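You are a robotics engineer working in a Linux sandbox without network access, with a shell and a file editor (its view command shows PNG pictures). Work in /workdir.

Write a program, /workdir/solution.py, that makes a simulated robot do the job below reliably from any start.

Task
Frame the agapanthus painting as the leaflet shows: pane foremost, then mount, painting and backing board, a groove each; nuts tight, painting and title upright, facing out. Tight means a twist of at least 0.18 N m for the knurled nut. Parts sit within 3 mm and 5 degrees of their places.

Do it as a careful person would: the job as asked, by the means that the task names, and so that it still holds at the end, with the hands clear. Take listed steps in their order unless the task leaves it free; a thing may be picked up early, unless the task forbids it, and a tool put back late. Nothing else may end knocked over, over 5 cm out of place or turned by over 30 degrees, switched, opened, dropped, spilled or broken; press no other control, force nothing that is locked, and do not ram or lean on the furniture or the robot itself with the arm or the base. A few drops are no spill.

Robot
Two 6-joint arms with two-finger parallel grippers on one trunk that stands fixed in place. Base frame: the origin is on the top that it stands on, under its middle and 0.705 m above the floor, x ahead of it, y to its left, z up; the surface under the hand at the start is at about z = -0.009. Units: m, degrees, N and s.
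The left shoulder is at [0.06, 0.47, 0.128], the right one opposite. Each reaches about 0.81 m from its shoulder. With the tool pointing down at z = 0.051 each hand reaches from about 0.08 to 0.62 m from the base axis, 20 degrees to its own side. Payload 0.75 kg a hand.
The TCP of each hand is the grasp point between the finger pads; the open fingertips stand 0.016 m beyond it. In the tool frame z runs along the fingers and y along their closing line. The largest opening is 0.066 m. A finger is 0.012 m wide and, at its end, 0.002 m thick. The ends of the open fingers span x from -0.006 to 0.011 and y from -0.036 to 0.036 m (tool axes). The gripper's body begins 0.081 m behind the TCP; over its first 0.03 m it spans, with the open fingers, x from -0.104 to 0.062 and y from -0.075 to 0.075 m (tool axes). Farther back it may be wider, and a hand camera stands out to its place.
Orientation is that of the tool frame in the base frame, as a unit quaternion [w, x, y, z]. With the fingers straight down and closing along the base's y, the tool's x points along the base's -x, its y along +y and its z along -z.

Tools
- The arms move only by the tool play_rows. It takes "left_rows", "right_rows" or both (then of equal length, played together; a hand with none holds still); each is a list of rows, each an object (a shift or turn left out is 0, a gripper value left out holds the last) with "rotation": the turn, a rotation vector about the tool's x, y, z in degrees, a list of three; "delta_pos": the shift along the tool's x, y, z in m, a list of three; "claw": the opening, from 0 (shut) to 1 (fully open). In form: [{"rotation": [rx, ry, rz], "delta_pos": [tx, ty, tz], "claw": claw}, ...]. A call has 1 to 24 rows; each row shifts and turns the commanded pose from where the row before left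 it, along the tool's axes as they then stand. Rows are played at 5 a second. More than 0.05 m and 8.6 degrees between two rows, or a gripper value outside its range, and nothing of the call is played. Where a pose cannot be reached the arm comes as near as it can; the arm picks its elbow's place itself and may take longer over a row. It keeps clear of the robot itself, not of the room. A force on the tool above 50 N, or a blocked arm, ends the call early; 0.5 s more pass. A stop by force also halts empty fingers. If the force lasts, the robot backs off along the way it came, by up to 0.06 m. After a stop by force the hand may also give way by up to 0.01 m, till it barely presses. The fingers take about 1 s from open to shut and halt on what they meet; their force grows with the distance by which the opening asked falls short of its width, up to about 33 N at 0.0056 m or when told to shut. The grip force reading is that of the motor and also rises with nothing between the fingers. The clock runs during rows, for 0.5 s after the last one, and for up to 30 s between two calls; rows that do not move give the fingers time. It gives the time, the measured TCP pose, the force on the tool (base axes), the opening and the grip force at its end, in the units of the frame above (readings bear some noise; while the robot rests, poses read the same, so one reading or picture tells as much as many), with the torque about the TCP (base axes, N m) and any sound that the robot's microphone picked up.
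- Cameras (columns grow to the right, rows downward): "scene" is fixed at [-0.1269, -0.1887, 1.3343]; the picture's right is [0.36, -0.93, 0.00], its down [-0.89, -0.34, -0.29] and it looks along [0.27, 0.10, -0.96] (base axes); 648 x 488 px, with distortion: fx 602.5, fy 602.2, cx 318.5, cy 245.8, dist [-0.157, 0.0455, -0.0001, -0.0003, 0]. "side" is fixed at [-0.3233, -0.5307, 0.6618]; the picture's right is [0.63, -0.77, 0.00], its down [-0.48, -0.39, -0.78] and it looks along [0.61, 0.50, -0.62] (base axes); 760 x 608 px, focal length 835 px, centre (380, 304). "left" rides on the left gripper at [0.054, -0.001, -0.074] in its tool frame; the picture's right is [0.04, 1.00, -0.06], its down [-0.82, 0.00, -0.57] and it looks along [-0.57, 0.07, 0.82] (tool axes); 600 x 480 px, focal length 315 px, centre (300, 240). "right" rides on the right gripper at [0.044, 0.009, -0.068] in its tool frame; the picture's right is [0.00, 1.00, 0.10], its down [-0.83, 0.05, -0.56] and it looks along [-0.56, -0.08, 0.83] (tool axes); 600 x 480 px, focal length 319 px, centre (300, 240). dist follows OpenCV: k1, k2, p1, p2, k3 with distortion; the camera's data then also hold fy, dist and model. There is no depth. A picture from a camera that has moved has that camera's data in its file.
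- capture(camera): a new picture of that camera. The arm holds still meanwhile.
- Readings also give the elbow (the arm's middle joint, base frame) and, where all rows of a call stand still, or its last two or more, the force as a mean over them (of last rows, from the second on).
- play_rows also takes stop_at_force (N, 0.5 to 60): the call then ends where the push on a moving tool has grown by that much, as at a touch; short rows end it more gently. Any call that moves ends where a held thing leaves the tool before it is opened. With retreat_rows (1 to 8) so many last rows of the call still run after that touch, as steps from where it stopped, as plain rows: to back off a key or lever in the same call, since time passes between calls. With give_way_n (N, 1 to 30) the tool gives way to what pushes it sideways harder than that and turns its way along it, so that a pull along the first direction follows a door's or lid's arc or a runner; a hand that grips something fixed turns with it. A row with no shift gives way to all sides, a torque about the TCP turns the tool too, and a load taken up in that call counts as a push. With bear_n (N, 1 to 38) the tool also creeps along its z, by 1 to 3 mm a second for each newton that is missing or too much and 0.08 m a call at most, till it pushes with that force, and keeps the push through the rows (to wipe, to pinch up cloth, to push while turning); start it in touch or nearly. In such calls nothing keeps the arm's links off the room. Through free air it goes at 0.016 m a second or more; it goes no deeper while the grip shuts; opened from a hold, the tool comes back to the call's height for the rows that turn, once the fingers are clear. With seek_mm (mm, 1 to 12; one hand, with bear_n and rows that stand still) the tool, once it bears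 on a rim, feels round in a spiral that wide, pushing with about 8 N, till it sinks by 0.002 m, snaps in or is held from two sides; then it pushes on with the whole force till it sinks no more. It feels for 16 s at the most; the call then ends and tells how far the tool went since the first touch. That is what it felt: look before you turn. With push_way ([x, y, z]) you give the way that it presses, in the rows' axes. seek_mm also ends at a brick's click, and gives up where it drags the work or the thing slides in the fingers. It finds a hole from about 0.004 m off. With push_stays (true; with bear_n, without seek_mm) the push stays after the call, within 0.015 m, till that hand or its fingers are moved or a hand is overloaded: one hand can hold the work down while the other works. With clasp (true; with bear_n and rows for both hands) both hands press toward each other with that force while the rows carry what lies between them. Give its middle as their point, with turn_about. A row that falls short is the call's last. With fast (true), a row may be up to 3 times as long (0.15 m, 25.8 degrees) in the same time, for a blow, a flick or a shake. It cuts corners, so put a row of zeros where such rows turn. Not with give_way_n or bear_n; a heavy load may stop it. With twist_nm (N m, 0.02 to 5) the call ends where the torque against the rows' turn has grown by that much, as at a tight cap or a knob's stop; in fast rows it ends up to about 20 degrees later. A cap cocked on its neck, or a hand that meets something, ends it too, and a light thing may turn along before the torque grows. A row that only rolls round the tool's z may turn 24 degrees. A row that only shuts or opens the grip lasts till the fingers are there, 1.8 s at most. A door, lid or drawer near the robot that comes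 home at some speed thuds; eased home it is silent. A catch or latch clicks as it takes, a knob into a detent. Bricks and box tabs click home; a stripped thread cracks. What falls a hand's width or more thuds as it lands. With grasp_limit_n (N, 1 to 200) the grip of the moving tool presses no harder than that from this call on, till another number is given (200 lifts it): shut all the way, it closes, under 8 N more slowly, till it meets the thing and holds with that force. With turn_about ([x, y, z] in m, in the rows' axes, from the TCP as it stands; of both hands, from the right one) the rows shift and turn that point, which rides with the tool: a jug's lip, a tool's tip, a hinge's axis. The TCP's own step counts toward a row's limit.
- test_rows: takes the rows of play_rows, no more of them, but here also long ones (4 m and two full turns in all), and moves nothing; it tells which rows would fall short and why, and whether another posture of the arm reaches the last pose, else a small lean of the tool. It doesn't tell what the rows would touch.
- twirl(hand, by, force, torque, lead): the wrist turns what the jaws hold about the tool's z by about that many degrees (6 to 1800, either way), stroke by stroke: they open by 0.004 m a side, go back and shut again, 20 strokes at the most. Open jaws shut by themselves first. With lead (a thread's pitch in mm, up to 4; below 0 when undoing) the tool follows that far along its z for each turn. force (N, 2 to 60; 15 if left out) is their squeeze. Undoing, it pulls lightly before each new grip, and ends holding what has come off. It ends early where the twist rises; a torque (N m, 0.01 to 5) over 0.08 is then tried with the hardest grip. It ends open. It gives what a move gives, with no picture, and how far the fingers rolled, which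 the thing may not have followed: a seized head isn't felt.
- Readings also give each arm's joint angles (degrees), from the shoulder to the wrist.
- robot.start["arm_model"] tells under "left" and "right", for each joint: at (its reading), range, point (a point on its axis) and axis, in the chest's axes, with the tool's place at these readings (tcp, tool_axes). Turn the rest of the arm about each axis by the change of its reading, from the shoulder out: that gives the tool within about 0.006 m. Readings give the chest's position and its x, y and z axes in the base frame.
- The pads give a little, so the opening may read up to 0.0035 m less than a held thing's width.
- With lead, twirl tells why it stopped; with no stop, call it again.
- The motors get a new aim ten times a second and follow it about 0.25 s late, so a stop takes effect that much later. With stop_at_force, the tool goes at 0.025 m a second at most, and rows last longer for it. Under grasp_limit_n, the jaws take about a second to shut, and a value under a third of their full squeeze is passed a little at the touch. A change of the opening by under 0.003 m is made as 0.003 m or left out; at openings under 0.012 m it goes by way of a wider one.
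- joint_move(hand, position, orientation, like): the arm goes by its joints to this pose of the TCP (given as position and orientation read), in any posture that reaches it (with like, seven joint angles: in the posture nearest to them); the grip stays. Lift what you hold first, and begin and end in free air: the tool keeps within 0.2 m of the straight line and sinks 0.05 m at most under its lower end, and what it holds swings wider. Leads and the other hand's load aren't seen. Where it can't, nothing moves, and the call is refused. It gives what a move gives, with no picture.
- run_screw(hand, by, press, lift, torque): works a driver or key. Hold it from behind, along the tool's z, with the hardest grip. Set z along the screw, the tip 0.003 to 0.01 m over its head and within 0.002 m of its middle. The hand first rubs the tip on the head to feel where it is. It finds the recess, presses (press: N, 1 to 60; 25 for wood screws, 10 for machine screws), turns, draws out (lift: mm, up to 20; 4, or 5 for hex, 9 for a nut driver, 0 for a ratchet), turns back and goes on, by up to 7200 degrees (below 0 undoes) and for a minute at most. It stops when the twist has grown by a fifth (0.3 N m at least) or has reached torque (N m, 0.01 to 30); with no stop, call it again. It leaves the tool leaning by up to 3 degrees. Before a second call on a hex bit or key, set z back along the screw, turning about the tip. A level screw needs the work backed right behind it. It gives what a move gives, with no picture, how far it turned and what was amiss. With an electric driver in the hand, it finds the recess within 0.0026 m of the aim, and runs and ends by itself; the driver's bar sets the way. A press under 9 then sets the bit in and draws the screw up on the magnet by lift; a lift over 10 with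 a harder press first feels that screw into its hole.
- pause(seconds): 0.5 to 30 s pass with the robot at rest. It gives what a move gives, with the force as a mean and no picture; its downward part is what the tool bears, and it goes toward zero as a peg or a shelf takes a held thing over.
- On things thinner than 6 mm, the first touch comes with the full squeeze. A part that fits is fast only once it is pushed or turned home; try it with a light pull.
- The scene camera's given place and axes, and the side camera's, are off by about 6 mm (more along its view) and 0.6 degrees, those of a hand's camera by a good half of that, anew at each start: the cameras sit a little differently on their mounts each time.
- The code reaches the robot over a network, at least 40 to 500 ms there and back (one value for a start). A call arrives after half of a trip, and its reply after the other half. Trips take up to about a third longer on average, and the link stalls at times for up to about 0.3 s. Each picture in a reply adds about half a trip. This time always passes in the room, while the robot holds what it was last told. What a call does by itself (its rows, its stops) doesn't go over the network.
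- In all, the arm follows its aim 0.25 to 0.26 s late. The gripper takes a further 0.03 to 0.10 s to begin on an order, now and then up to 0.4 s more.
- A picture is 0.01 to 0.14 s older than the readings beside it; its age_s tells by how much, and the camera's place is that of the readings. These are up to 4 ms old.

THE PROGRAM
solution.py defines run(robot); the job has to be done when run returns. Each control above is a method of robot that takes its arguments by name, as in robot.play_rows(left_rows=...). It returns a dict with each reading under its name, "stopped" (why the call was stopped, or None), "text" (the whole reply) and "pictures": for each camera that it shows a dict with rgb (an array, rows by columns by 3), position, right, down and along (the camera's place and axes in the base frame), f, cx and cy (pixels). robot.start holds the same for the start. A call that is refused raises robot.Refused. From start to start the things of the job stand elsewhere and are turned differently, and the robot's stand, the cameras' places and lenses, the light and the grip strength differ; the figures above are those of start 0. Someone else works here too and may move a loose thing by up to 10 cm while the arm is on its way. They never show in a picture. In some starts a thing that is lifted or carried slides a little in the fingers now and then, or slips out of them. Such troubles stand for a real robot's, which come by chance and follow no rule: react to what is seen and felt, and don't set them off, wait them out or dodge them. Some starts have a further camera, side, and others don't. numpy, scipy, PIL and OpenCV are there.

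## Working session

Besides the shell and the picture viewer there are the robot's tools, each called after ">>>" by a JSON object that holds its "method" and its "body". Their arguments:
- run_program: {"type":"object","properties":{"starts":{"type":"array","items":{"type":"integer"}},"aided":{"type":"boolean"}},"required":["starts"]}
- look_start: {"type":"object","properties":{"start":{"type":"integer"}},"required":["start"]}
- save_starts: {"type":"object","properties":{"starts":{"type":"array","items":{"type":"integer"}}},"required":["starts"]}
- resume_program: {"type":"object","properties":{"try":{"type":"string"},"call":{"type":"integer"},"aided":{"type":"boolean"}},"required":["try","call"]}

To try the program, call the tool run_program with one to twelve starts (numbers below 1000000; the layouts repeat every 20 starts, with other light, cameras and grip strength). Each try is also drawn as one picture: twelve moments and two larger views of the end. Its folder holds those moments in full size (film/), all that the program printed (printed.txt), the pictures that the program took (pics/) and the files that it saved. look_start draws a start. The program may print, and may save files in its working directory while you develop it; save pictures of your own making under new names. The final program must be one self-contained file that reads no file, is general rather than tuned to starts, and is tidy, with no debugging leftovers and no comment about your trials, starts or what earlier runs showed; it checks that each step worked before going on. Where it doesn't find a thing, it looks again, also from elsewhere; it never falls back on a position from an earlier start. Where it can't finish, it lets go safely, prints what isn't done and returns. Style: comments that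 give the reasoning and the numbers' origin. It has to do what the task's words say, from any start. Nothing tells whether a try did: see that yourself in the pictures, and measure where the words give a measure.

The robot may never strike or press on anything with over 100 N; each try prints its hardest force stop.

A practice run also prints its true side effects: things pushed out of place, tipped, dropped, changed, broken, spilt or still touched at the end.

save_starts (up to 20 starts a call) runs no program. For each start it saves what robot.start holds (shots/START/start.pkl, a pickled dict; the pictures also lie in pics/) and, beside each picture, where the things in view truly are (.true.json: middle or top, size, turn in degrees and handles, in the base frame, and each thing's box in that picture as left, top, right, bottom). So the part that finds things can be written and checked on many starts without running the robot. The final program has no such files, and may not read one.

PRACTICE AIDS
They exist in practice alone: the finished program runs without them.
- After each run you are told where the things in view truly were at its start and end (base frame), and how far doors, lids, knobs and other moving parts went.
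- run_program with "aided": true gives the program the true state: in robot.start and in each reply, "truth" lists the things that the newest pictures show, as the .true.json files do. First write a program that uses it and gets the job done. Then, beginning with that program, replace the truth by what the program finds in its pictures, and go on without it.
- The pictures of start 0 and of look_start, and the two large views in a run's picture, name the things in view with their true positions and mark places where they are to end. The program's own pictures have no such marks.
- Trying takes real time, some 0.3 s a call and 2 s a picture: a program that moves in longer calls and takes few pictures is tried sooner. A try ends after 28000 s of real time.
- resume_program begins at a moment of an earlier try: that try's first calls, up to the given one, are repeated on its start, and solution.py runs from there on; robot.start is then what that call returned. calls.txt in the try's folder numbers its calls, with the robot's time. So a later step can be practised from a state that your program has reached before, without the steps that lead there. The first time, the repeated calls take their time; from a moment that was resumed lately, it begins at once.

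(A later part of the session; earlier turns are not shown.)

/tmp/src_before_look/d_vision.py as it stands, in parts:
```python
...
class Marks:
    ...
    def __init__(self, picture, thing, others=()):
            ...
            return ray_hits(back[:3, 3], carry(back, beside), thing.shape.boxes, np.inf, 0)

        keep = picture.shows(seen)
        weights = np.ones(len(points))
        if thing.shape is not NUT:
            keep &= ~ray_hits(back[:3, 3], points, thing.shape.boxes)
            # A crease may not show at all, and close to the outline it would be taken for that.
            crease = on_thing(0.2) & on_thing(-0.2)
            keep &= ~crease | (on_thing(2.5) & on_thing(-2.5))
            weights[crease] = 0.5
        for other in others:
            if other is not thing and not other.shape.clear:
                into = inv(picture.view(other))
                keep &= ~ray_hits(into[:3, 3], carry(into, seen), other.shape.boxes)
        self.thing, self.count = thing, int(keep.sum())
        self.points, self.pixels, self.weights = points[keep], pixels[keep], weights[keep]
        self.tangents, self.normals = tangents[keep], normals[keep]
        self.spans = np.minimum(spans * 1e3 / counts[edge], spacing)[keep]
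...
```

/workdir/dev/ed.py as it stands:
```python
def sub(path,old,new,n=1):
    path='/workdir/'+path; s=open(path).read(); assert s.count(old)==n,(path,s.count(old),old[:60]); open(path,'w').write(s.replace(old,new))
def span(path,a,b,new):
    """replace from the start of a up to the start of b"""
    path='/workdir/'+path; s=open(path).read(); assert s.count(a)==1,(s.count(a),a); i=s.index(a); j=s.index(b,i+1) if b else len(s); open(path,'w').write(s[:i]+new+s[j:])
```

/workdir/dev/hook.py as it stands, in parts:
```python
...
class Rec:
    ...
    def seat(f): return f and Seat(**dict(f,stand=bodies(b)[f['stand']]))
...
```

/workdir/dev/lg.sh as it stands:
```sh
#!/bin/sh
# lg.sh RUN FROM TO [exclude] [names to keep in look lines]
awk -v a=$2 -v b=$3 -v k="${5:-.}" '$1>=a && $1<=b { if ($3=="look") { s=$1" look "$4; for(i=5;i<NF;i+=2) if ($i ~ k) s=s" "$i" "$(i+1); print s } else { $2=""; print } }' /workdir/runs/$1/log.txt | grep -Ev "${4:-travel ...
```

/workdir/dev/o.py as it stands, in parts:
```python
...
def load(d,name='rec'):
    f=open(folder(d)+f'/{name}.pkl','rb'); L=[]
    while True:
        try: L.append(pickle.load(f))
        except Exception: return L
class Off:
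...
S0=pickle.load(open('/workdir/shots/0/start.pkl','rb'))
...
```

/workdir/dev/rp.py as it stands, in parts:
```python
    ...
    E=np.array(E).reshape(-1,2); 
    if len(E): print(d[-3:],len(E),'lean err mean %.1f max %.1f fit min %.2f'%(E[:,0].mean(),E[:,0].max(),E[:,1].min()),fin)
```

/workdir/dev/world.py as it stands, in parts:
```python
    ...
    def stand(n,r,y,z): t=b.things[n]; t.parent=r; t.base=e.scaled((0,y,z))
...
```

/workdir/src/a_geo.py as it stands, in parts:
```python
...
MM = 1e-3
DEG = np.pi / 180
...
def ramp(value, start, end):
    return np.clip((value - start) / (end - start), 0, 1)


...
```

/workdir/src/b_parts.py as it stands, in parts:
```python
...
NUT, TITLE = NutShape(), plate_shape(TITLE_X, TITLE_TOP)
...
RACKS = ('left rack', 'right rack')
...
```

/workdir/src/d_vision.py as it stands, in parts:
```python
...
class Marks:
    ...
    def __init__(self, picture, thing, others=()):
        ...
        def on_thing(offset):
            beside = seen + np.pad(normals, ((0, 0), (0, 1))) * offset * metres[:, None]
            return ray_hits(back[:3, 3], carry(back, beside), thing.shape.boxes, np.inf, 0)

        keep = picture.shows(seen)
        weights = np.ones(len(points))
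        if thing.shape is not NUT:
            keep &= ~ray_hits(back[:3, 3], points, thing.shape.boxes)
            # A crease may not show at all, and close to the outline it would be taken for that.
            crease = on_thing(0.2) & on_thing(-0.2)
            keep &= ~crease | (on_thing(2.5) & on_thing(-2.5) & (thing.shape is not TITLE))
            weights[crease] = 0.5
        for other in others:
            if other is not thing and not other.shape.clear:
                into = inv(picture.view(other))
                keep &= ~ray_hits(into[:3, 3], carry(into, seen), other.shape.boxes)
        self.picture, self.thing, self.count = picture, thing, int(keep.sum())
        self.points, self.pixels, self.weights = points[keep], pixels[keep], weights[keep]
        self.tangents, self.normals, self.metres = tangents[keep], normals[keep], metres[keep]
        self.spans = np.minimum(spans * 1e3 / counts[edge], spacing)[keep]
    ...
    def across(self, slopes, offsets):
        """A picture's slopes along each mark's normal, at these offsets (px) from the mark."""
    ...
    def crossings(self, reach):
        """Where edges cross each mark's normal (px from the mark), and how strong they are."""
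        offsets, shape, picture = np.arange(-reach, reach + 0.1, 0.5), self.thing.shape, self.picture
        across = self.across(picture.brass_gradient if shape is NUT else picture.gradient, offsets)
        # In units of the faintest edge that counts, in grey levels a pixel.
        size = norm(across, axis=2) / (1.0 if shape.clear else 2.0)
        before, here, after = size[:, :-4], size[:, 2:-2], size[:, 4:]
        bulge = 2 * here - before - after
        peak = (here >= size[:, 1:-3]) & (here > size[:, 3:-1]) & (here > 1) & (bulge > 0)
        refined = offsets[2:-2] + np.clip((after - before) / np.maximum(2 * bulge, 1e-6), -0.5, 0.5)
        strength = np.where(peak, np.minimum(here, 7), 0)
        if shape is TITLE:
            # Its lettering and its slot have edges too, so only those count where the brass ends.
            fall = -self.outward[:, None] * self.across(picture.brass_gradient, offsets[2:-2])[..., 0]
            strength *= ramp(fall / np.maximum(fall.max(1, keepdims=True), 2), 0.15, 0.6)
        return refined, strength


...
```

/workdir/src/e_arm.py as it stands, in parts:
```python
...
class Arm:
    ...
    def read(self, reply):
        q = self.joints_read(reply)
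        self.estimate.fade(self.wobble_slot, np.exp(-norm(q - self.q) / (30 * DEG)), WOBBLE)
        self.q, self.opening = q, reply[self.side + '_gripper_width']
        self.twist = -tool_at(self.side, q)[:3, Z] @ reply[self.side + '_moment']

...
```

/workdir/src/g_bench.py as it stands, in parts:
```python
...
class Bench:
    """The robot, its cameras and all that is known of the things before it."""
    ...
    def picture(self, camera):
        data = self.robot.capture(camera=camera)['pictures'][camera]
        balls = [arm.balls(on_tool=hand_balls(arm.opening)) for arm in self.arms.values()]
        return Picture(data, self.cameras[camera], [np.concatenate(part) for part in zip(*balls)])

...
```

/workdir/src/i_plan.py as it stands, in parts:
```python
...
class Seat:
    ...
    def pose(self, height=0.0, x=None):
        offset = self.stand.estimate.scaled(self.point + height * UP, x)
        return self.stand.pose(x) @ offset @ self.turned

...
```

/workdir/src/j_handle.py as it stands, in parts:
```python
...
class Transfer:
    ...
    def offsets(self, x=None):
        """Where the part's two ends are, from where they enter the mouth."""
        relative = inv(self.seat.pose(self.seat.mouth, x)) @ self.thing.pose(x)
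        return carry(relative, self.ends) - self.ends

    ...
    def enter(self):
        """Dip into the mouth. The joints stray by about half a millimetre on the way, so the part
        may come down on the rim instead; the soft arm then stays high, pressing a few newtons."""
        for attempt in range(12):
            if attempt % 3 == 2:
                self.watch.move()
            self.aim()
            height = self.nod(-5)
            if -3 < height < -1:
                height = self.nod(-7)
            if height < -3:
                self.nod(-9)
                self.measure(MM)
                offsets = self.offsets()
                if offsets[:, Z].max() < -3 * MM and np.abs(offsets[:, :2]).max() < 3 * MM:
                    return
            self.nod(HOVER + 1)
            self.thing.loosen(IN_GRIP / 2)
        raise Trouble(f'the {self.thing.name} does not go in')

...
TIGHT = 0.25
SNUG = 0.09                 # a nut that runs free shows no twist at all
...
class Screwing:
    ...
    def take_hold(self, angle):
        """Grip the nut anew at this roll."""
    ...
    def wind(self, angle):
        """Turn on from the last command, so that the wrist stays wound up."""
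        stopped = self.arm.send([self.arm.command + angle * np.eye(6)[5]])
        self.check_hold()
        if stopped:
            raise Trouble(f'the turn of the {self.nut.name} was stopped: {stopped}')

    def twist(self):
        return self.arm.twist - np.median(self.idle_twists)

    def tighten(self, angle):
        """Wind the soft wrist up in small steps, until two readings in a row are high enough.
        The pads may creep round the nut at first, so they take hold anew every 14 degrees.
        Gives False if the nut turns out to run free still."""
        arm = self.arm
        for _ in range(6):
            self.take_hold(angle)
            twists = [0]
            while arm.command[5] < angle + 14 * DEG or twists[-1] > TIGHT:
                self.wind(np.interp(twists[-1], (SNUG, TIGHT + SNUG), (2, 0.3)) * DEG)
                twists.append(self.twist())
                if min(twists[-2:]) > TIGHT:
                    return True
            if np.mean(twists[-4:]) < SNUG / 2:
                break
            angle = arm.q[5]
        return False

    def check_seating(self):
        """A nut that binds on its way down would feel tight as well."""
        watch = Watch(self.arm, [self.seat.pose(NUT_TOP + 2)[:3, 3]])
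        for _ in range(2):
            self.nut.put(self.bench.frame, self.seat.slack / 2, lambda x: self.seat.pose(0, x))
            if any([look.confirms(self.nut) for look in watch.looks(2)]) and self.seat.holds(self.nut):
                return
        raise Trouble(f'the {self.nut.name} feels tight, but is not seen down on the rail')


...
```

View /workdir/v/m.png

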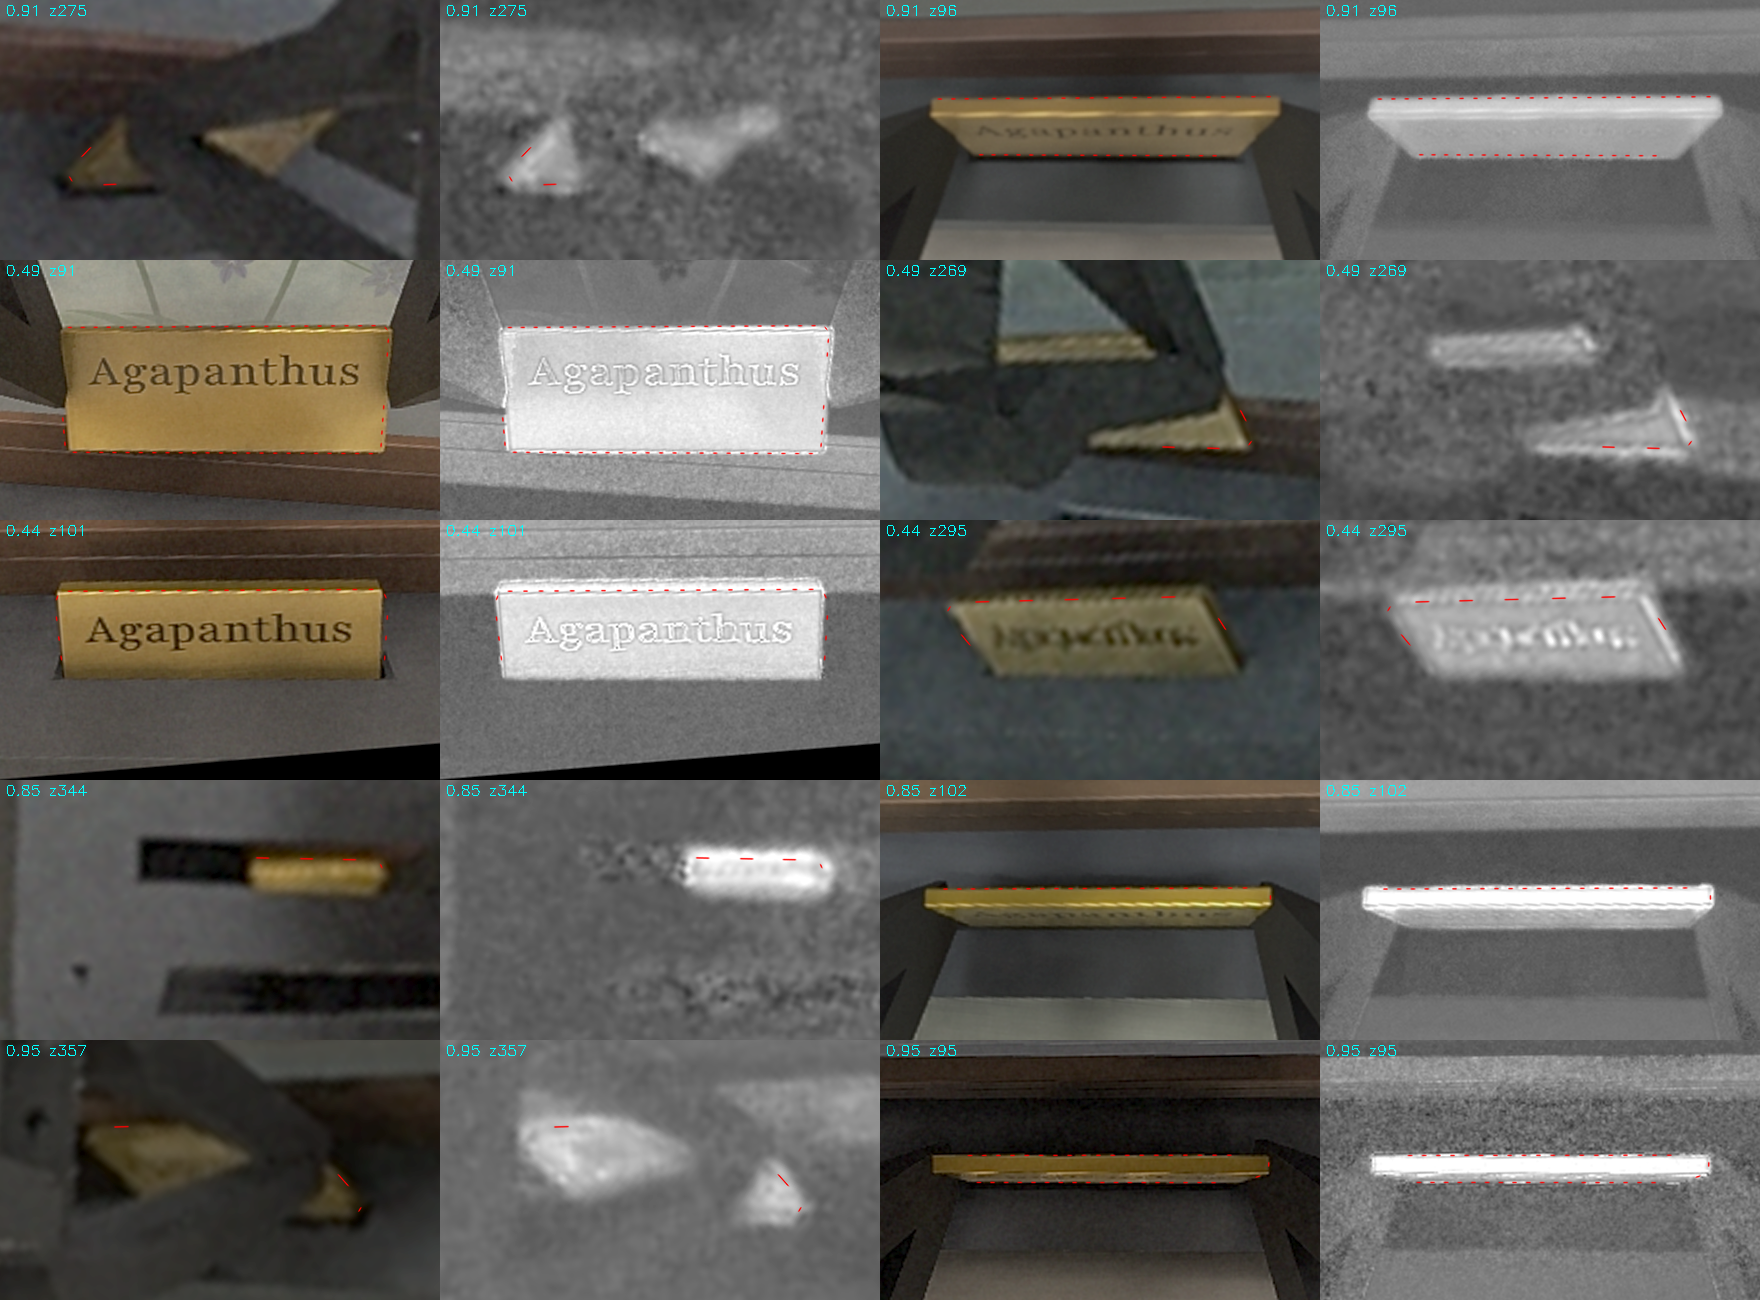

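```bash
cd /workdir && python3 - <<'E'
import sys; sys.path.insert(0,'dev')
from ed import *
sub('src/d_vision.py','''            keep &= ~crease | (on_thing(2.5) & on_thing(-2.5) & (thing.shape is not TITLE))
''','''            keep &= ~crease | (on_thing(2.5) & on_thing(-2.5))
''')
span('src/d_vision.py','''            # Its lettering and its slot''','''        return refined, strength''','''            # Its lettering and its slot have edges too; its outline is where the brass ends.
            fall = -self.outward[:, None] * self.across(picture.brass_gradient, offsets)[..., 0]
            fall = cv2.GaussianBlur(fall, (0, 1), SG)[:, 2:-2]
            ends = ramp(fall / np.maximum(fall.max(1, keepdims=True), 1), 0.2, 0.5)
            strength *= np.where(self.weights[:, None] < 1, 1, ends)
''')
E
for s in 2 3; do sed -i "s/(0, 1), SG)/(0, 1), $s)/; s/GaussianBlur(fall, (0, 1), [0-9])/GaussianBlur(fall, (0, 1), $s)/" src/d_vision.py; OMP_NUM_THREADS=1 python3 dev/rp.py 032 033 041 > /tmp/new$s.txt; done; paste -d'|' /tmp/new2.txt /tmp/new3.txt | sed 's/lean err mean//g; s/fit min/f/g'; V=1 OMP_NUM_THREADS=1 python3 dev/rp.py 041_start171 | cut -c1-26 | tr '\n' ';'
```

```text
141 4  2.5 max 8.8 f 0.61  final 0.6/0 (0.70)|141 4  0.3 max 0.5 f 0.92  final 0.6/0 (0.70)
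142 3  0.6 max 0.8 f 0.98  final 0.9/0 (0.96)|142 3  0.6 max 0.8 f 0.98  final 0.9/0 (0.96)
144 6  0.5 max 1.3 f 0.69  final 5.2/5 (0.89) final 2.1/0 (0.96)|144 6  0.5 max 1.3 f 0.95  final 5.1/5 (0.91) final 2.1/0 (0.96)
146 3  0.3 max 0.5 f 0.95  final 1.4/0 (0.83)|146 3  0.2 max 0.3 f 0.98  final 1.4/0 (0.91)
147 18  0.4 max 0.7 f 0.97  final 0.1/0 (1.00)|147 18  0.4 max 0.7 f 0.98  final 0.1/0 (1.00)
149 3  0.6 max 0.7 f 0.95  final 1.0/0 (0.95)|149 3  0.6 max 0.7 f 0.97  final 1.0/0 (0.95)
152 3  0.4 max 0.6 f 0.93  final 0.2/0 (0.83)|152 3  0.4 max 0.6 f 0.93  final 0.2/0 (0.92)
154 4  0.3 max 0.4 f 0.81 |154 4  0.3 max 0.4 f 0.81 
155 3  0.1 max 0.2 f 0.98  final 1.3/0 (0.80)|155 3  0.1 max 0.2 f 0.98  final 1.2/0 (0.83)
156 3  0.7 max 0.8 f 0.93  final 0.4/0 (0.93)|156 3  0.7 max 0.8 f 0.93  final 0.4/0 (0.93)
157 4  2.4 max 3.4 f 0.75 |157 4  2.4 max 3.3 f 0.84 
158 3  0.1 max 0.1 f 0.94  final 0.1/0 (0.91)|158 3  0.1 max 0.1 f 0.96  final 0.1/0 (0.94)
159 3  0.3 max 0.5 f 0.96  final 0.1/0 (0.96)|159 3  0.3 max 0.5 f 0.98  final 0.1/0 (0.96)
160 3  0.4 max 0.5 f 0.96  final 0.3/0 (0.82)|160 3  0.4 max 0.5 f 0.96  final 0.3/0 (0.82)
163 3  0.4 max 0.5 f 0.98  final 0.5/0 (0.96)|163 3  0.4 max 0.5 f 0.98  final 0.5/0 (0.96)
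165 3  0.3 max 0.7 f 0.95  final 0.1/0 (1.00)|165 3  0.3 max 0.7 f 0.95  final 0.1/0 (1.00)
170 4  0.3 max 0.6 f 0.98  final 0.3/1 (0.84)|170 4  0.3 max 0.6 f 0.98  final 0.3/1 (0.95)
171 16  0.3 max 0.7 f 0.63  final 8.0/9 (0.65)|171 16  0.3 max 0.7 f 0.80  final 7.9/9 (0.73)
173 3  0.4 max 0.5 f 0.80  final 1.2/0 (1.00)|173 3  0.4 max 0.5 f 0.80  final 1.2/0 (1.00)
174 3  0.5 max 0.5 f 1.00  final 0.8/0 (1.00)|174 3  0.5 max 0.5 f 1.00  final 0.8/0 (1.00)
176 3  1.1 max 2.6 f 0.73  final 0.2/0 (0.98)|176 3  0.4 max 0.7 f 0.92  final 0.2/0 (0.98)
177 3  0.3 max 0.5 f 0.96  final 0.6/0 (0.86)|177 3  0.2 max 0.4 f 1.00  final 0.6/0 (0.92)
188 80  0.3 max 1.5 f 0.70  final 1.1/0 (0.94)|188 80  0.3 max 1.5 f 0.70  final 1.1/0 (0.94)
811 arm right 4.0/4 0.9666;818 arm right 3.3/3 0.9687;832 arm right 6.8/7 0.9607;849 arm right 9.1/9 1.0;861 arm right 8.3/9 0.9663;871 arm right 11.4/12 0.94;879 arm right 15.3/15 0.86;899 arm right 12.5/13 0.98;911 arm right 16.4/17 0.80;924 arm right 12.4/13 0.98;935 arm right 10.7/11 0.98;944 arm right 15.2/15 0.83;959 arm right 10.2/10 0.98;980 arm right 8.2/8 0.9579;986 arm right 0.7/1 0.9719;991 arm right 1.0/1 1.0;995 frame 7.9/9 0.72972972;171 16 lean err mean 0.3 m;
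```

```bash
cd /workdir && V=1 OMP_NUM_THREADS=1 python3 dev/rp.py 033_start157 | cut -c1-26 | tr '\n' ';'; echo; sh dev/lg.sh 041_start188 660 730 'travel|settle' 'titl|rrck'; echo ...;  sh dev/lg.sh 041_start188 1060 1167 'travel|settle|look'
```

```text
648 arm right 6.9/4 0.8503;655 arm right 4.3/1 0.8376;661 arm right 3.6/1 0.9306;665 right rack 0.8/0 0.929;157 4 lean err mean 2.4 ma;
662 look s rrck 96
662 __init__ PLAN title right ease 1.00 tilt 21 RELAY (234 -307 90) (0)
665 look r rrck 71 titl 96
667 look r rrck 82 titl 97
671 take w 51.1 (9)
672 look s rrck 99
681 look lr rrck 77 titl 98
681 measure [12 -4.2 27.4 11.6 -4.1 34] d 0.26 in [-0.2 0.3 1.2 0.5 0 0.1] (2)
682 nod 10 [4.6 -0.1 8.5 4.5 -0.5 10.7] 
686 look lr rrck 88 titl 99
686 measure [1.7 -0.3 3.6 1.7 -0.3 4.2] d 0.24 in [-0.2 0.2 1.6 0.2 0 0.1] (2)
687 nod -5 [-2.6 0.1 -3.6 -2.6 0 -5] 
688 nod -9 [-5 0.2 -6.9 -5 0.1 -9.3] 
690 look lr rrck 89 titl 99
690 measure [-4.9 0.3 -6.7 -4.9 0.2 -9.1] d 0.37 in [-0.2 0.3 1.8 0.2 0.1 0] (2)
691 nod 4 [-0.3 -2.1 3 -0.3 -2.1 2.9] 
694 look lr rrck 83 titl 98
694 measure [1 -0.6 2.6 0.9 -0.9 2.9] d 0.27 in [-0.2 0.1 1.9 0 0.1 0] (2)
702 nod -5 [-2.8 0.1 -3.4 -2.9 0 -4.5] 
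703 nod -9 [-4.8 0 -6.3 -4.8 0 -8.4] 
705 look lr rrck 88 titl 99
705 measure [-4.9 0.3 -6.7 -4.9 0.2 -8.8] d 0.39 in [-0.2 0.2 1.7 0 0.1 0] (2)
706 nod 4 [0.4 -2.4 3.7 0.4 -2.5 4.2] 
713 look lr rrck 90 titl 98
713 measure [1.4 -0.7 1.9 1.4 -0.6 2.2] d 0.31 in [-0.2 0.2 1.5 0.1 0.1 0] (2)
714 nod -5 [-2 0.3 -4 -2 0.3 -5.3] 
715 nod -9 [-4 0.3 -6.8 -4 0.2 -8.9] 
717 look lr rrck 94 titl 99
717 measure [-4 0.4 -6.8 -4 0.3 -8.8] d 0.43 in [-0.2 0.3 1.5 0.1 0.1 0] (2)
718 nod 4 [0.3 -1.7 2.5 0.3 -1.9 2.9] 
721 look lr rrck 89 titl 99
721 measure [1.2 -0.9 2.3 1.2 -1 2.7] d 0.34 in [-0.2 0.2 1.6 0.1 0.1 0] (2)
722 nod -5 [-1.9 0.5 -3.7 -1.9 0.2 -4.8] 
723 nod -9 [-4.1 0.4 -6.8 -4.2 0.3 -8.8] 
725 look lr rrck 94 titl 92
725 measure [-4.2 0.4 -7.1 -4.3 0.3 -9.2] d 0.43 in [-0.2 0.2 1.4 0.1 0.1 0] (2)
726 nod 4 [-0.5 -1.9 3.3 -0.5 -2.1 3.5] 
...
1060 nod -5 [1.3 -0.8 -4.9 1.3 -0.8 -4.1] 
1061 nod -9 [2.9 -1 -8.9 2.9 -0.9 -7.6] 
1071 measure [2.6 -5 -9.5 2.6 -5.1 -8.3] d 1.42 in [0.1 -4.7 -0.1 -1.5 -0.3 -0.1] (10)
1072 nod 4 [-1.4 -0.3 4.1 -1.4 -0.5 3.6] 
1079 measure [-1.3 2.5 2 -1.3 2.5 1.9] d 0.33 in [0.1 -3 -0.7 -1.8 -0.3 -0.2] (2)
1081 nod -5 [-0.5 -0.6 -0.6 -0.5 -0.7 -0.7] 
1082 nod 4 [-2 1 4.5 -2 0.9 3.6] 
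1085 measure [-1 2.5 1.7 -1 2.5 0.8] d 0.29 in [0.1 -2.3 -1.5 -0.4 -0.3 -0.2] (2)
1088 nod -5 [1.9 -2.2 -4.6 1.9 -2.5 -4.4] 
1089 nod -9 [3.3 -2.6 -8 3.3 -2.7 -7.3] 
1095 measure [3.3 -4.1 -8.9 3.3 -4.3 -8.2] d 1.21 in [0.1 -3.7 -2.4 0.1 -0.4 -0.2] (6)
1096 nod 4 [-0.3 0.3 4.8 -0.3 0.2 3.8] 
1099 measure [-0.8 2.5 2.6 -0.8 2.5 1.4] d 0.44 in [0.2 -2 -4.4 -1.3 -0.3 -0.1] (2)
1105 nod -5 [1.4 -2 -5.2 1.4 -1.6 -4.4] 
1106 nod -9 [3.1 -2.3 -9.8 3 -2 -8.4] 
1112 measure [2.9 -2.4 -13.1 2.9 -2.1 -11.7] d 0.91 in [0.2 -2 -7.9 0.7 -0.2 -0.1] (6)
1116 release [1 0 0 1.5 0 0] (4)
1116 ===== title
1122 __init__ PLAN title right ease 0.34 tilt -33 (0)
1131 take w 51.1 (9)
1141 measure [3 -5.9 25.5 2.9 -6 27.9] d 0.36 in [0 -1.4 -0.9 0.1 -0.1 0] (2)
1142 nod 10 [0.4 -4.1 8.1 0.3 -4.2 8.9] 
1147 measure [0.7 -0.6 1 0.7 -0.7 1.7] d 0.34 in [0 -1.3 -0.9 0.2 -0.1 0.1] (2)
1153 nod -5 [-0.5 0.6 -4.7 -0.5 0.6 -4.8] 
1154 nod -9 [-0.5 0.5 -7 -0.5 0.6 -7.3] 
1156 measure [-0.6 0.6 -7.1 -0.6 0.6 -7.4] d 0.49 in [0 -1.2 -0.9 0 -0.1 0.1] (2)
1160 release [-0.5 0.1 0.4 -1.1 0 0.1] (4)
1160 ===== title
1160 DONE title miss 0.9
1167 cpu 189
```

```bash
cd /workdir && sh dev/lg.sh 041_start163 274 600 'travel|look|^[0-9]* twist *$' | cut -c1-170 | awk 'NR<=60 || NR%1==0' | head -110
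```

```text
274 release [0.5 0.1 -0.1 0.1 -0.1 -0.1] (4)
274 ===== rail
274 DONE rail miss 0.6
274 ===== first nut
281 __init__ PLAN first nut right ease 1.00 tilt 0 (0)
286 settle r [-0.4 -0.1 -0.1 0 -0.1 -0.1] (0)
289 settle r [0.1 0.4 0.5 -0.4 -0.5 0.2] (1)
291 take w 21.4 (10)
300 measure [0.3 1.2 23.8 0.3 1.2 23.8] d 0.52 in [-1 -0.4 0.6 -0.3 0.7 -0.1] (2)
300 settle r [-1.8 0.9 -0.9 -0.6 1.1 0] (0)
301 nod 10 [-0.9 0.8 10.6 -0.9 0.8 10.6] 
302 settle r [-0.3 -0.3 -0.3 -0.9 1 0.7] (1)
303 settle r [-0.1 0 -0.6 -0.8 1 -2.2] (1)
305 measure [0.4 0 2.2 0.4 0 2.2] d 0.48 in [-0.8 -0.4 0.4 -0.3 0.7 -0.1] (2)
305 settle r [0.2 0 -0.8 -0.8 0.9 -2.2] (0)
306 nod -5 [0.5 -0.5 -4.5 0.5 -0.5 -4.5] 
307 nod -9 [0.5 -0.5 -4.6 0.5 -0.5 -4.6] 
309 measure [0.3 -0.3 -5.1 0.3 -0.3 -5.1] d 0.46 in [-0.9 -0.4 -0.1 -0.3 0.6 -0.1] (2)
313 release [-0.1 -0.3 0.8 0.1 0 0] (4)
313 ===== first nut
327 twist -6:-0.01 -0:0.01 0:0.02 30:0.02 -150:-0.08 -150:0.01
331 settle l [-0.5 -0.4 0.2 -0.3 0.2 0] (1)
333 take_hold -150 w 21.7 n 31 frame (287 52 -122) (6)
336 twist -50:0.04 50:0.04 150:0.04
339 settle l [-0.5 -0.2 -0.7 -0.2 0.6 0] (0)
341 take_hold -150 w 22.9 n 31 frame (287 51 -122) (5)
344 twist -50:0.04 50:0.05 150:0.05
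348 settle l [0.1 -0.2 -0.4 -0.7 0.5 1.2] (1)
350 take_hold -150 w 22.9 n 31 frame (287 51 -122) (6)
353 twist -50:0.03 50:0.06 150:0.04
357 settle l [0 -0.4 -0.3 -0.4 0.3 0.3] (1)
359 take_hold -150 w 21.4 n 31 frame (286 48 -122) (6)
362 twist -50:0.06 50:0.06 150:0.08
368 settle l [0.5 -0.4 -0.1 -0.4 0.9 -0.3] (3)
370 take_hold -150 w 22.9 n 31 frame (285 48 -123) (8)
373 twist -50:0.06 50:0.03 149:0.09
379 settle l [0.6 0.4 -0.4 -0.7 0.7 1.3] (3)
381 take_hold -150 w 23.2 n 31 frame (283 43 -124) (8)
398 twist -4:0.02 7:0.07 19:0.02 31:0.07 43:0.05 55:0.06 66:0.04 78:0.06 90:0.09 102:0.05 113:0.04 125:0.01 137:0.09 149:0.02
404 settle l [0.1 0.3 0.2 0.3 -0.4 0.5] (3)
406 take_hold -150 w 22.9 n 31 frame (281 42 -124) (8)
432 twist 3:0.03 14:0.05 26:0.06 37:0.08 49:0.02 60:0.07 72:0.05 84:0.04 96:0.04 107:0.03 119:0.05 131:0.05 143:0.04 150:0.04
438 settle l [0.3 0.1 -0.7 0 -0.8 0] (3)
440 take_hold -150 w 23.2 n 31 frame (281 42 -124) (8)
466 twist 3:0.02 15:0.04 27:0.04 38:0.05 50:0.02 62:0.01 74:0.05 86:0.07 98:0.05 109:0.03 121:0.06 133:0.06 145:0.08 150:0.06
470 settle l [0.1 -0.2 -1 0.1 -0.7 -0.4] (1)
472 take_hold -150 w 23.2 n 31 frame (280 42 -124) (6)
477 twist -138:0.06 -126:0.05 -114:0.10 -102:0.12 -91:0.23
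479 twist
482 settle l [0.4 0.2 -0.6 0 -0.6 0] (0)
484 take_hold -150 w 23.2 n 31 frame (280 42 -125) (5)
491 twist -148:-0.09 -146:-0.02 -144:0.03 -142:-0.01 -140:0.08 -138:0.08 -137:0.16
495 settle l [0.5 -0.6 0.1 0.1 0 0] (1)
497 take_hold -150 w 22.9 n 31 frame (279 43 -125) (6)
499 twist -138:0.11 -128:0.27
501 twist
504 settle l [0.4 -0.3 -0.4 0 0 0] (0)
506 take_hold -150 w 23.2 n 31 frame (279 43 -125) (5)
514 twist -149:0.15 -146:0.14 -144:-0.09 -142:-0.02 -140:-0.04 -138:-0.01 -136:0.04 -134:0.09
518 settle l [-0.1 0.1 -0.4 -0.5 -0.1 -0.3] (1)
520 take_hold -150 w 23.2 n 31 frame (279 43 -125) (6)
522 STOP in row 4 (left hand): the torque grew by the amount asked
522 twist -138:-0.10 -128:-0.07
524 twist
527 settle l [-0.2 -0.2 -0.3 -0.5 -0.2 0] (0)
529 take_hold -150 w 23.2 n 31 frame (279 43 -126) (5)
536 twist -148:0.10 -146:0.14 -144:0.05 -142:0.09 -140:-0.07 -138:-0.04 -136:-0.05
541 settle l [0.5 -0.1 0.8 -0.7 0.1 0] (2)
543 take_hold -150 w 23.2 n 31 frame (278 43 -126) (7)
545 STOP in row 4 (left hand): the torque grew by the amount asked
545 twist -138:-0.03 -127:-0.01
547 twist
552 settle l [0 0.3 0.8 -0.7 0.3 0.1] (2)
554 take_hold -150 w 23.2 n 31 frame (278 43 -126) (7)
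562 twist -148:0.19 -147:0.16 -144:-0.11 -142:-0.03 -140:-0.10 -139:0.06 -137:0.02 -135:0.06
565 settle l [0.3 -0.3 0.5 -0.9 0.1 0] (0)
567 take_hold -150 w 23.2 n 31 frame (278 43 -126) (5)
569 STOP in row 4 (left hand): the torque grew by the amount asked
569 twist -138:-0.04 -127:-0.02
571 twist
579 settle l [0.5 -0.3 0.1 -0.6 0.7 -0.8] (5)
581 take_hold -150 w 23.2 n 31 frame (278 43 -126) (10)
589 twist -149:0.19 -147:0.14 -145:0.01 -142:-0.06 -140:-0.04 -138:-0.05 -137:-0.04 -135:0.04
591 !!!!! TROUBLE the first nut does not come tight
591 ===== first nut
```

```bash
cd /workdir && cat > dev/tw.py <<'E'
"""tw.py RUN side FROM TO: roll/twist/opening per call, true nut yaw at pictures"""
exec(open('/workdir/dev/o.py').read())
d,side=sys.argv[1:3]; a,z=map(int,sys.argv[3:5]); R=load(d); b=Bench(Off(S0)); arm=b.arms[side]
for n in range(a,z):
    name,kw,o=R[n]
    if name=='capture':
        F=[t for t in o['truth'] if 'standing' in t['name']]; T=[t for t in o['truth'] if 'nut' in t['name']]
        if F and T: T=min(T,key=lambda t:norm(t['centre']-arm.pose()[:3,3])); print('\n%d NUT %d'%(n,T['yaw']-F[0]['yaw']),end=' ')
    else:
        arm.read(o)
        if arm.opening<.03: print('%.0f:%.2f/%.1f'%(arm.q[5]/DEG,arm.twist,arm.opening/MM),end=' ')
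E
OMP_NUM_THREADS=1 python3 dev/tw.py 041_start163 left 466 570 | sed 's/0\././g'; echo; echo; OMP_NUM_THREADS=1 python3 dev/tw.py 041_start163 left 800 879| sed 's/:0\./:./g'; echo; for r in runs/041*; do grep -B6 check_seating $r/log.txt | grep twist | cut -c1-110; done | head -0; for r in runs/041*; do awk '/take_hold/{n++} /twist/{if (NF>3) l=$0} /check_seating/{print n, l; n=0}' $r/log.txt | sed 's/  */ /g; s/:0\./:./g' | cut -c1-130; done
```

```text
150:.06/22.9 
469 NUT 120 -150:.04/23.2 -138:.06/23.2 -126:.05/23.2 -114:.10/23.2 -102:.12/21.7 -91:.23/21.7 
482 NUT 78 -150:-.01/23.2 -148:-.09/22.6 -146:-.02/22.6 -144:.03/22.3 -142:-.01/22.0 -140:.08/22.0 -138:.08/21.7 -137:.16/21.7 
494 NUT 78 -150:-.02/22.9 -138:.11/21.7 -128:.27/22.0 
504 NUT 72 -150:-.01/23.2 -149:.15/23.2 -146:.14/23.2 -144:-.09/22.9 -142:-.02/22.6 -140:-.04/22.3 -138:-.01/22.0 -136:.04/22.0 -134:.09/22.0 
517 NUT 73 -150:.01/23.2 -138:-.10/22.3 -128:-.07/21.7 
527 NUT 72 -150:.03/23.2 -148:.10/23.2 -146:.14/23.2 -144:.05/23.2 -142:.09/22.9 -140:-.07/22.6 -138:-.04/22.3 -136:-.05/22.0 
539 NUT 72 -150:.05/23.2 -138:-.03/22.3 -127:-.01/21.7 
550 NUT 72 -150:-.05/23.2 -148:.19/23.2 -147:.16/23.2 -144:-.11/22.9 -142:-.03/22.6 -140:-.10/22.3 -139:.06/22.3 -137:.02/22.0 -135:.06/22.0 
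565 NUT 72 -150:.02/23.2 -138:-.04/22.3 -127:-.02/21.7 

-141:.10/23.2 -140:.04/23.2 -138:.03/22.9 -135:-0.09/22.6 
806 NUT 71 -150:-0.02/23.2 -138:.06/22.9 -126:.16/21.7 
817 NUT 72 -150:-0.03/23.2 -149:.18/23.2 -147:.19/23.2 -145:.15/23.2 -143:.17/23.2 -142:.10/23.2 -140:.07/23.2 -138:.08/22.9 -135:-0.07/22.6 
834 NUT 71 -150:-0.01/23.2 -138:-0.09/22.9 -126:.16/21.7 
844 NUT 71 -150:-0.02/23.2 -149:.22/23.2 -148:.23/23.2 -146:.20/23.2 -145:.19/23.2 -143:.18/23.2 -142:.15/23.2 -140:.12/23.2 -138:.10/23.2 -135:.07/22.9 
860 NUT 70 -135:-0.01/22.9 -134:.01/22.9 -131:-0.14/22.3 -129:-0.07/22.0 -127:-0.04/22.0 -125:.08/21.7 -124:.16/21.7 -123:.30/21.7 -122:.32/21.7 
876 NUT 70 
8 405 840 twist -149:.28 -148:.30 -148:.31
8 556 1186 twist -149:.23 -148:.25 -147:.31 -146:.29
39 871 1368 twist -134:.01 -131:-0.14 -129:-0.07 -127:-0.04 -125:.08 -124:.16 -123:.30 -122:.32
63 1720 2585 twist -134:-0.02 -131:-0.10 -130:-0.08 -128:.06 -126:.13 -125:.21 -124:.31 -123:.28
9 473 883 twist -149:.17 -147:.19 -145:.20 -144:.24 -143:.22 -142:.27 -141:.29 -140:.30
11 742 1374 twist -134:.03 -132:.05 -130:.11 -128:.21 -127:.27 -126:.31 -125:.30
9 488 816 twist -149:.36 -149:.35
9 706 1181 twist -149:.19 -147:.26 -146:.29 -145:.30 -144:.29 -144:.30 -142:.31
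10 593 1042 twist -149:.30 -148:.34
8 783 1398 twist -148:-0.13 -146:.09 -145:.17 -143:.26 -142:.27 -141:.28 -140:.24 -139:.32 -139:.31
9 471 905 twist -134:.05 -133:.17 -131:.23 -130:.25 -129:.26 -128:.28 -127:.26 -126:.30 -125:.31
8 673 1292 twist -149:.21 -148:.24 -146:.28 -146:.29 -145:.32 -144:.35
8 439 946 twist -149:.15 -147:.21 -146:.24 -145:.20 -143:.27 -142:.28 -141:.28 -140:.32 -139:.28 -138:.36 -138:.32
8 632 1348 twist -149:.19 -148:.28 -146:.29 -146:.26 -145:.30 -144:.34
10 648 1038 twist -149:.31 -149:.28 -148:.36 -147:.33
10 891 1464 twist -148:.16 -147:.15 -145:.19 -144:.22 -142:.24 -141:.27 -140:.30 -139:.30
8 438 834 twist -149:.26 -148:.25 -147:.27 -146:.33 -145:.31
10 653 1208 twist -122:.25 -121:.30 -120:.30
8 451 783 twist -149:.23 -148:.23 -146:.28 -145:.25 -144:.32 -144:.29 -143:.31 -142:.30
8 626 1092 twist -149:.26 -148:.26 -147:.25 -146:.29 -145:.28 -144:.34 -143:.34
```

```bash
cd /workdir && python3 - <<'E'
import sys; sys.path.insert(0,'dev')
from ed import *
span('src/j_handle.py','    def tighten','    def check_seating','''    def tighten(self, angle):
        """Wind the soft wrist up in small steps, until two readings in a row are high enough.
        The pads may slide some 45 degrees over the knurls before they bite, and take hold anew
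        every 14 degrees. Gives False if they do not, or if the nut turns out to run free still."""
        arm, nut = self.arm, self.nut
        for _ in range(6):
            self.take_hold(angle)
            twists = [0]
            while arm.command[5] < angle + 14 * DEG or twists[-1] > max(twists[-2], 2 * SNUG):
                self.wind(np.interp(twists[-1], (SNUG, TIGHT + SNUG), (2, 0.3)) * DEG)
                twists.append(self.twist())
                if min(twists[-2:]) > TIGHT:
                    return True
            nut.snug |= max(twists) > 1.5 * SNUG
            if not nut.snug and np.mean(twists[-4:]) < SNUG / 2:
                break
            angle = arm.q[5]
        return False

''')
sub('src/j_handle.py','''                if offsets[:, Z].max() < -3 * MM and np.abs(offsets[:, :2]).max() < 3 * MM:
                    return
''','''                # A rack's slot is long, and has no neighbour that could be taken for it.
                in_line = self.seat.stand.name in RACKS or np.abs(offsets[:, :2]).max() < 3 * MM
                if in_line and offsets[:, Z].max() < -3 * MM:
                    return
''')
E
sh dev/lg.sh 041_start176 266 345 'travel|settle|look s' 'firs|fram' | cut -c1-110; echo ...; sh dev/lg.sh 041_start176 411 450 'travel|settle|look' | cut -c1-110 | head -14; echo; sh dev/lg.sh 041_start165 504 560 'travel|settle' 'firs' | cut -c1-100 | head -24
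```

```text
266 look lr fram 83 firs 99
266 release [-0.8 -0.1 0.2 0.1 -0.2 0] (4)
266 ===== rail
266 DONE rail miss 1.0
266 ===== first nut
274 __init__ PLAN first nut left ease 1.00 tilt 15 (0)
279 look l fram 88 firs 99
281 look l fram 89 firs 84
285 take w 22.2 (11)
295 look lr fram 83 firs 95
295 measure [-1.1 0 21.8 -1.1 0 21.8] d 0.46 in [-0.2 -0.2 -1.4 0 1.6 0] (2)
296 nod 10 [-0.3 0.6 9.4 -0.3 0.6 9.4] 
300 look lr fram 78 firs 95
300 measure [-0.6 0 1.2 -0.6 0 1.2] d 0.39 in [-0.5 -0.2 -1.6 0 2.2 0] (2)
302 nod -5 [0 0 -1.6 0 0 -1.6] 
303 nod -7 [-0.1 0 -1.6 -0.1 0 -1.6] 
304 nod 4 [-0.2 0.2 3.7 -0.2 0.2 3.7] 
306 look lr fram 80 firs 99
306 measure [-0.3 0.1 3.7 -0.3 0.1 3.7] d 0.40 in [-0.6 -0.2 -1.6 -0.1 2.5 0] (2)
307 nod -5 [0 0.5 -1.6 0 0.5 -1.6] 
308 nod -7 [0 0.5 -1.6 0 0.5 -1.6] 
309 nod 4 [0.3 0.9 1.8 0.3 0.9 1.8] 
315 look lr fram 86 firs 93
315 measure [0.3 0.4 1.7 0.3 0.4 1.7] d 0.33 in [-0.7 -0.2 -2.2 -0.1 1.8 0] (2)
321 nod -5 [0.2 0.4 -2.1 0.2 0.4 -2.1] 
322 nod -7 [0.2 0.4 -2.1 0.2 0.4 -2.1] 
323 nod 4 [0.1 0.5 1.6 0.1 0.5 1.6] 
325 look lr fram 88 firs 93
325 measure [0.1 0.4 1.3 0.1 0.4 1.3] d 0.31 in [-0.6 -0.2 -2.5 -0.1 0.4 0] (2)
329 nod -5 [0.4 -0.2 -2.1 0.4 -0.2 -2.1] 
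330 nod -7 [0.4 -0.2 -2.1 0.4 -0.2 -2.1] 
331 nod 4 [0.7 0.1 5.8 0.7 0.1 5.8] 
335 look lr fram 85 firs 93
335 measure [0.3 -0.2 4 0.3 -0.2 4] d 0.34 in [-0.5 -0.1 -2.1 -0.1 0.3 0] (2)
336 nod -5 [0.2 0.4 -2 0.2 0.4 -2] 
337 nod -7 [0.2 0.4 -2 0.2 0.4 -2] 
338 nod 4 [-0.8 0.8 9.1 -0.8 0.8 9.1] 
...
411 !!!!! TROUBLE the first nut does not go in
411 ===== first nut
415 __init__ PLAN first nut left ease 1.00 tilt 20 (0)
423 measure [-1 0.4 22.6 -1 0.4 22.6] d 0.35 in [0.1 0 0.4 0.1 -0.2 0] (2)
424 nod 10 [-0.4 0.9 4.9 -0.4 0.9 4.9] 
433 measure [-0.2 0.7 2.3 -0.2 0.7 2.3] d 0.31 in [0.1 0 0.8 0.1 -0.1 0] (2)
437 nod -5 [0.2 0.4 -0.4 0.2 0.4 -0.4] 
438 nod 4 [0.1 0.6 4.8 0.1 0.6 4.8] 
440 measure [0.2 0.5 5.1 0.2 0.5 5.1] d 0.34 in [0.2 0 1 0.2 -0.3 0] (2)
442 nod -5 [0 0 -0.8 0 0 -0.8] 
443 nod 4 [0.5 0.5 2.9 0.5 0.5 2.9] 
447 measure [0.4 0.5 1.9 0.4 0.5 1.9] d 0.26 in [0 0 0 0.3 -1.6 0] (2)
450 nod -5 [0.5 0.9 -1.1 0.5 0.9 -1.1] 

504 look l firs 99
504 DRAG left (299 20 83) to (272 15 84) got (272 15 85)
504 ===== first nut
507 look s firs 99
507 __init__ PLAN first nut left ease 0.56 tilt 15 (0)
511 look l firs 0
516 look l firs 0
517 take w 45.9 TROUBLE the first nut is not seen as it was
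517 !!!!! TROUBLE the first nut is not seen as it was
517 ===== first nut
521 look l firs 14
524 look l firs 0
528 look s
528 find first nut 1.0  (0)
532 look l firs 99
535 look l firs 99
538 look l firs 99
542 look s firs 99
542 __init__ PLAN first nut left ease 0.77 tilt 0 (0)
546 look l firs 99
548 look l firs 99
553 take w 22.4 (11)
554 look s
```

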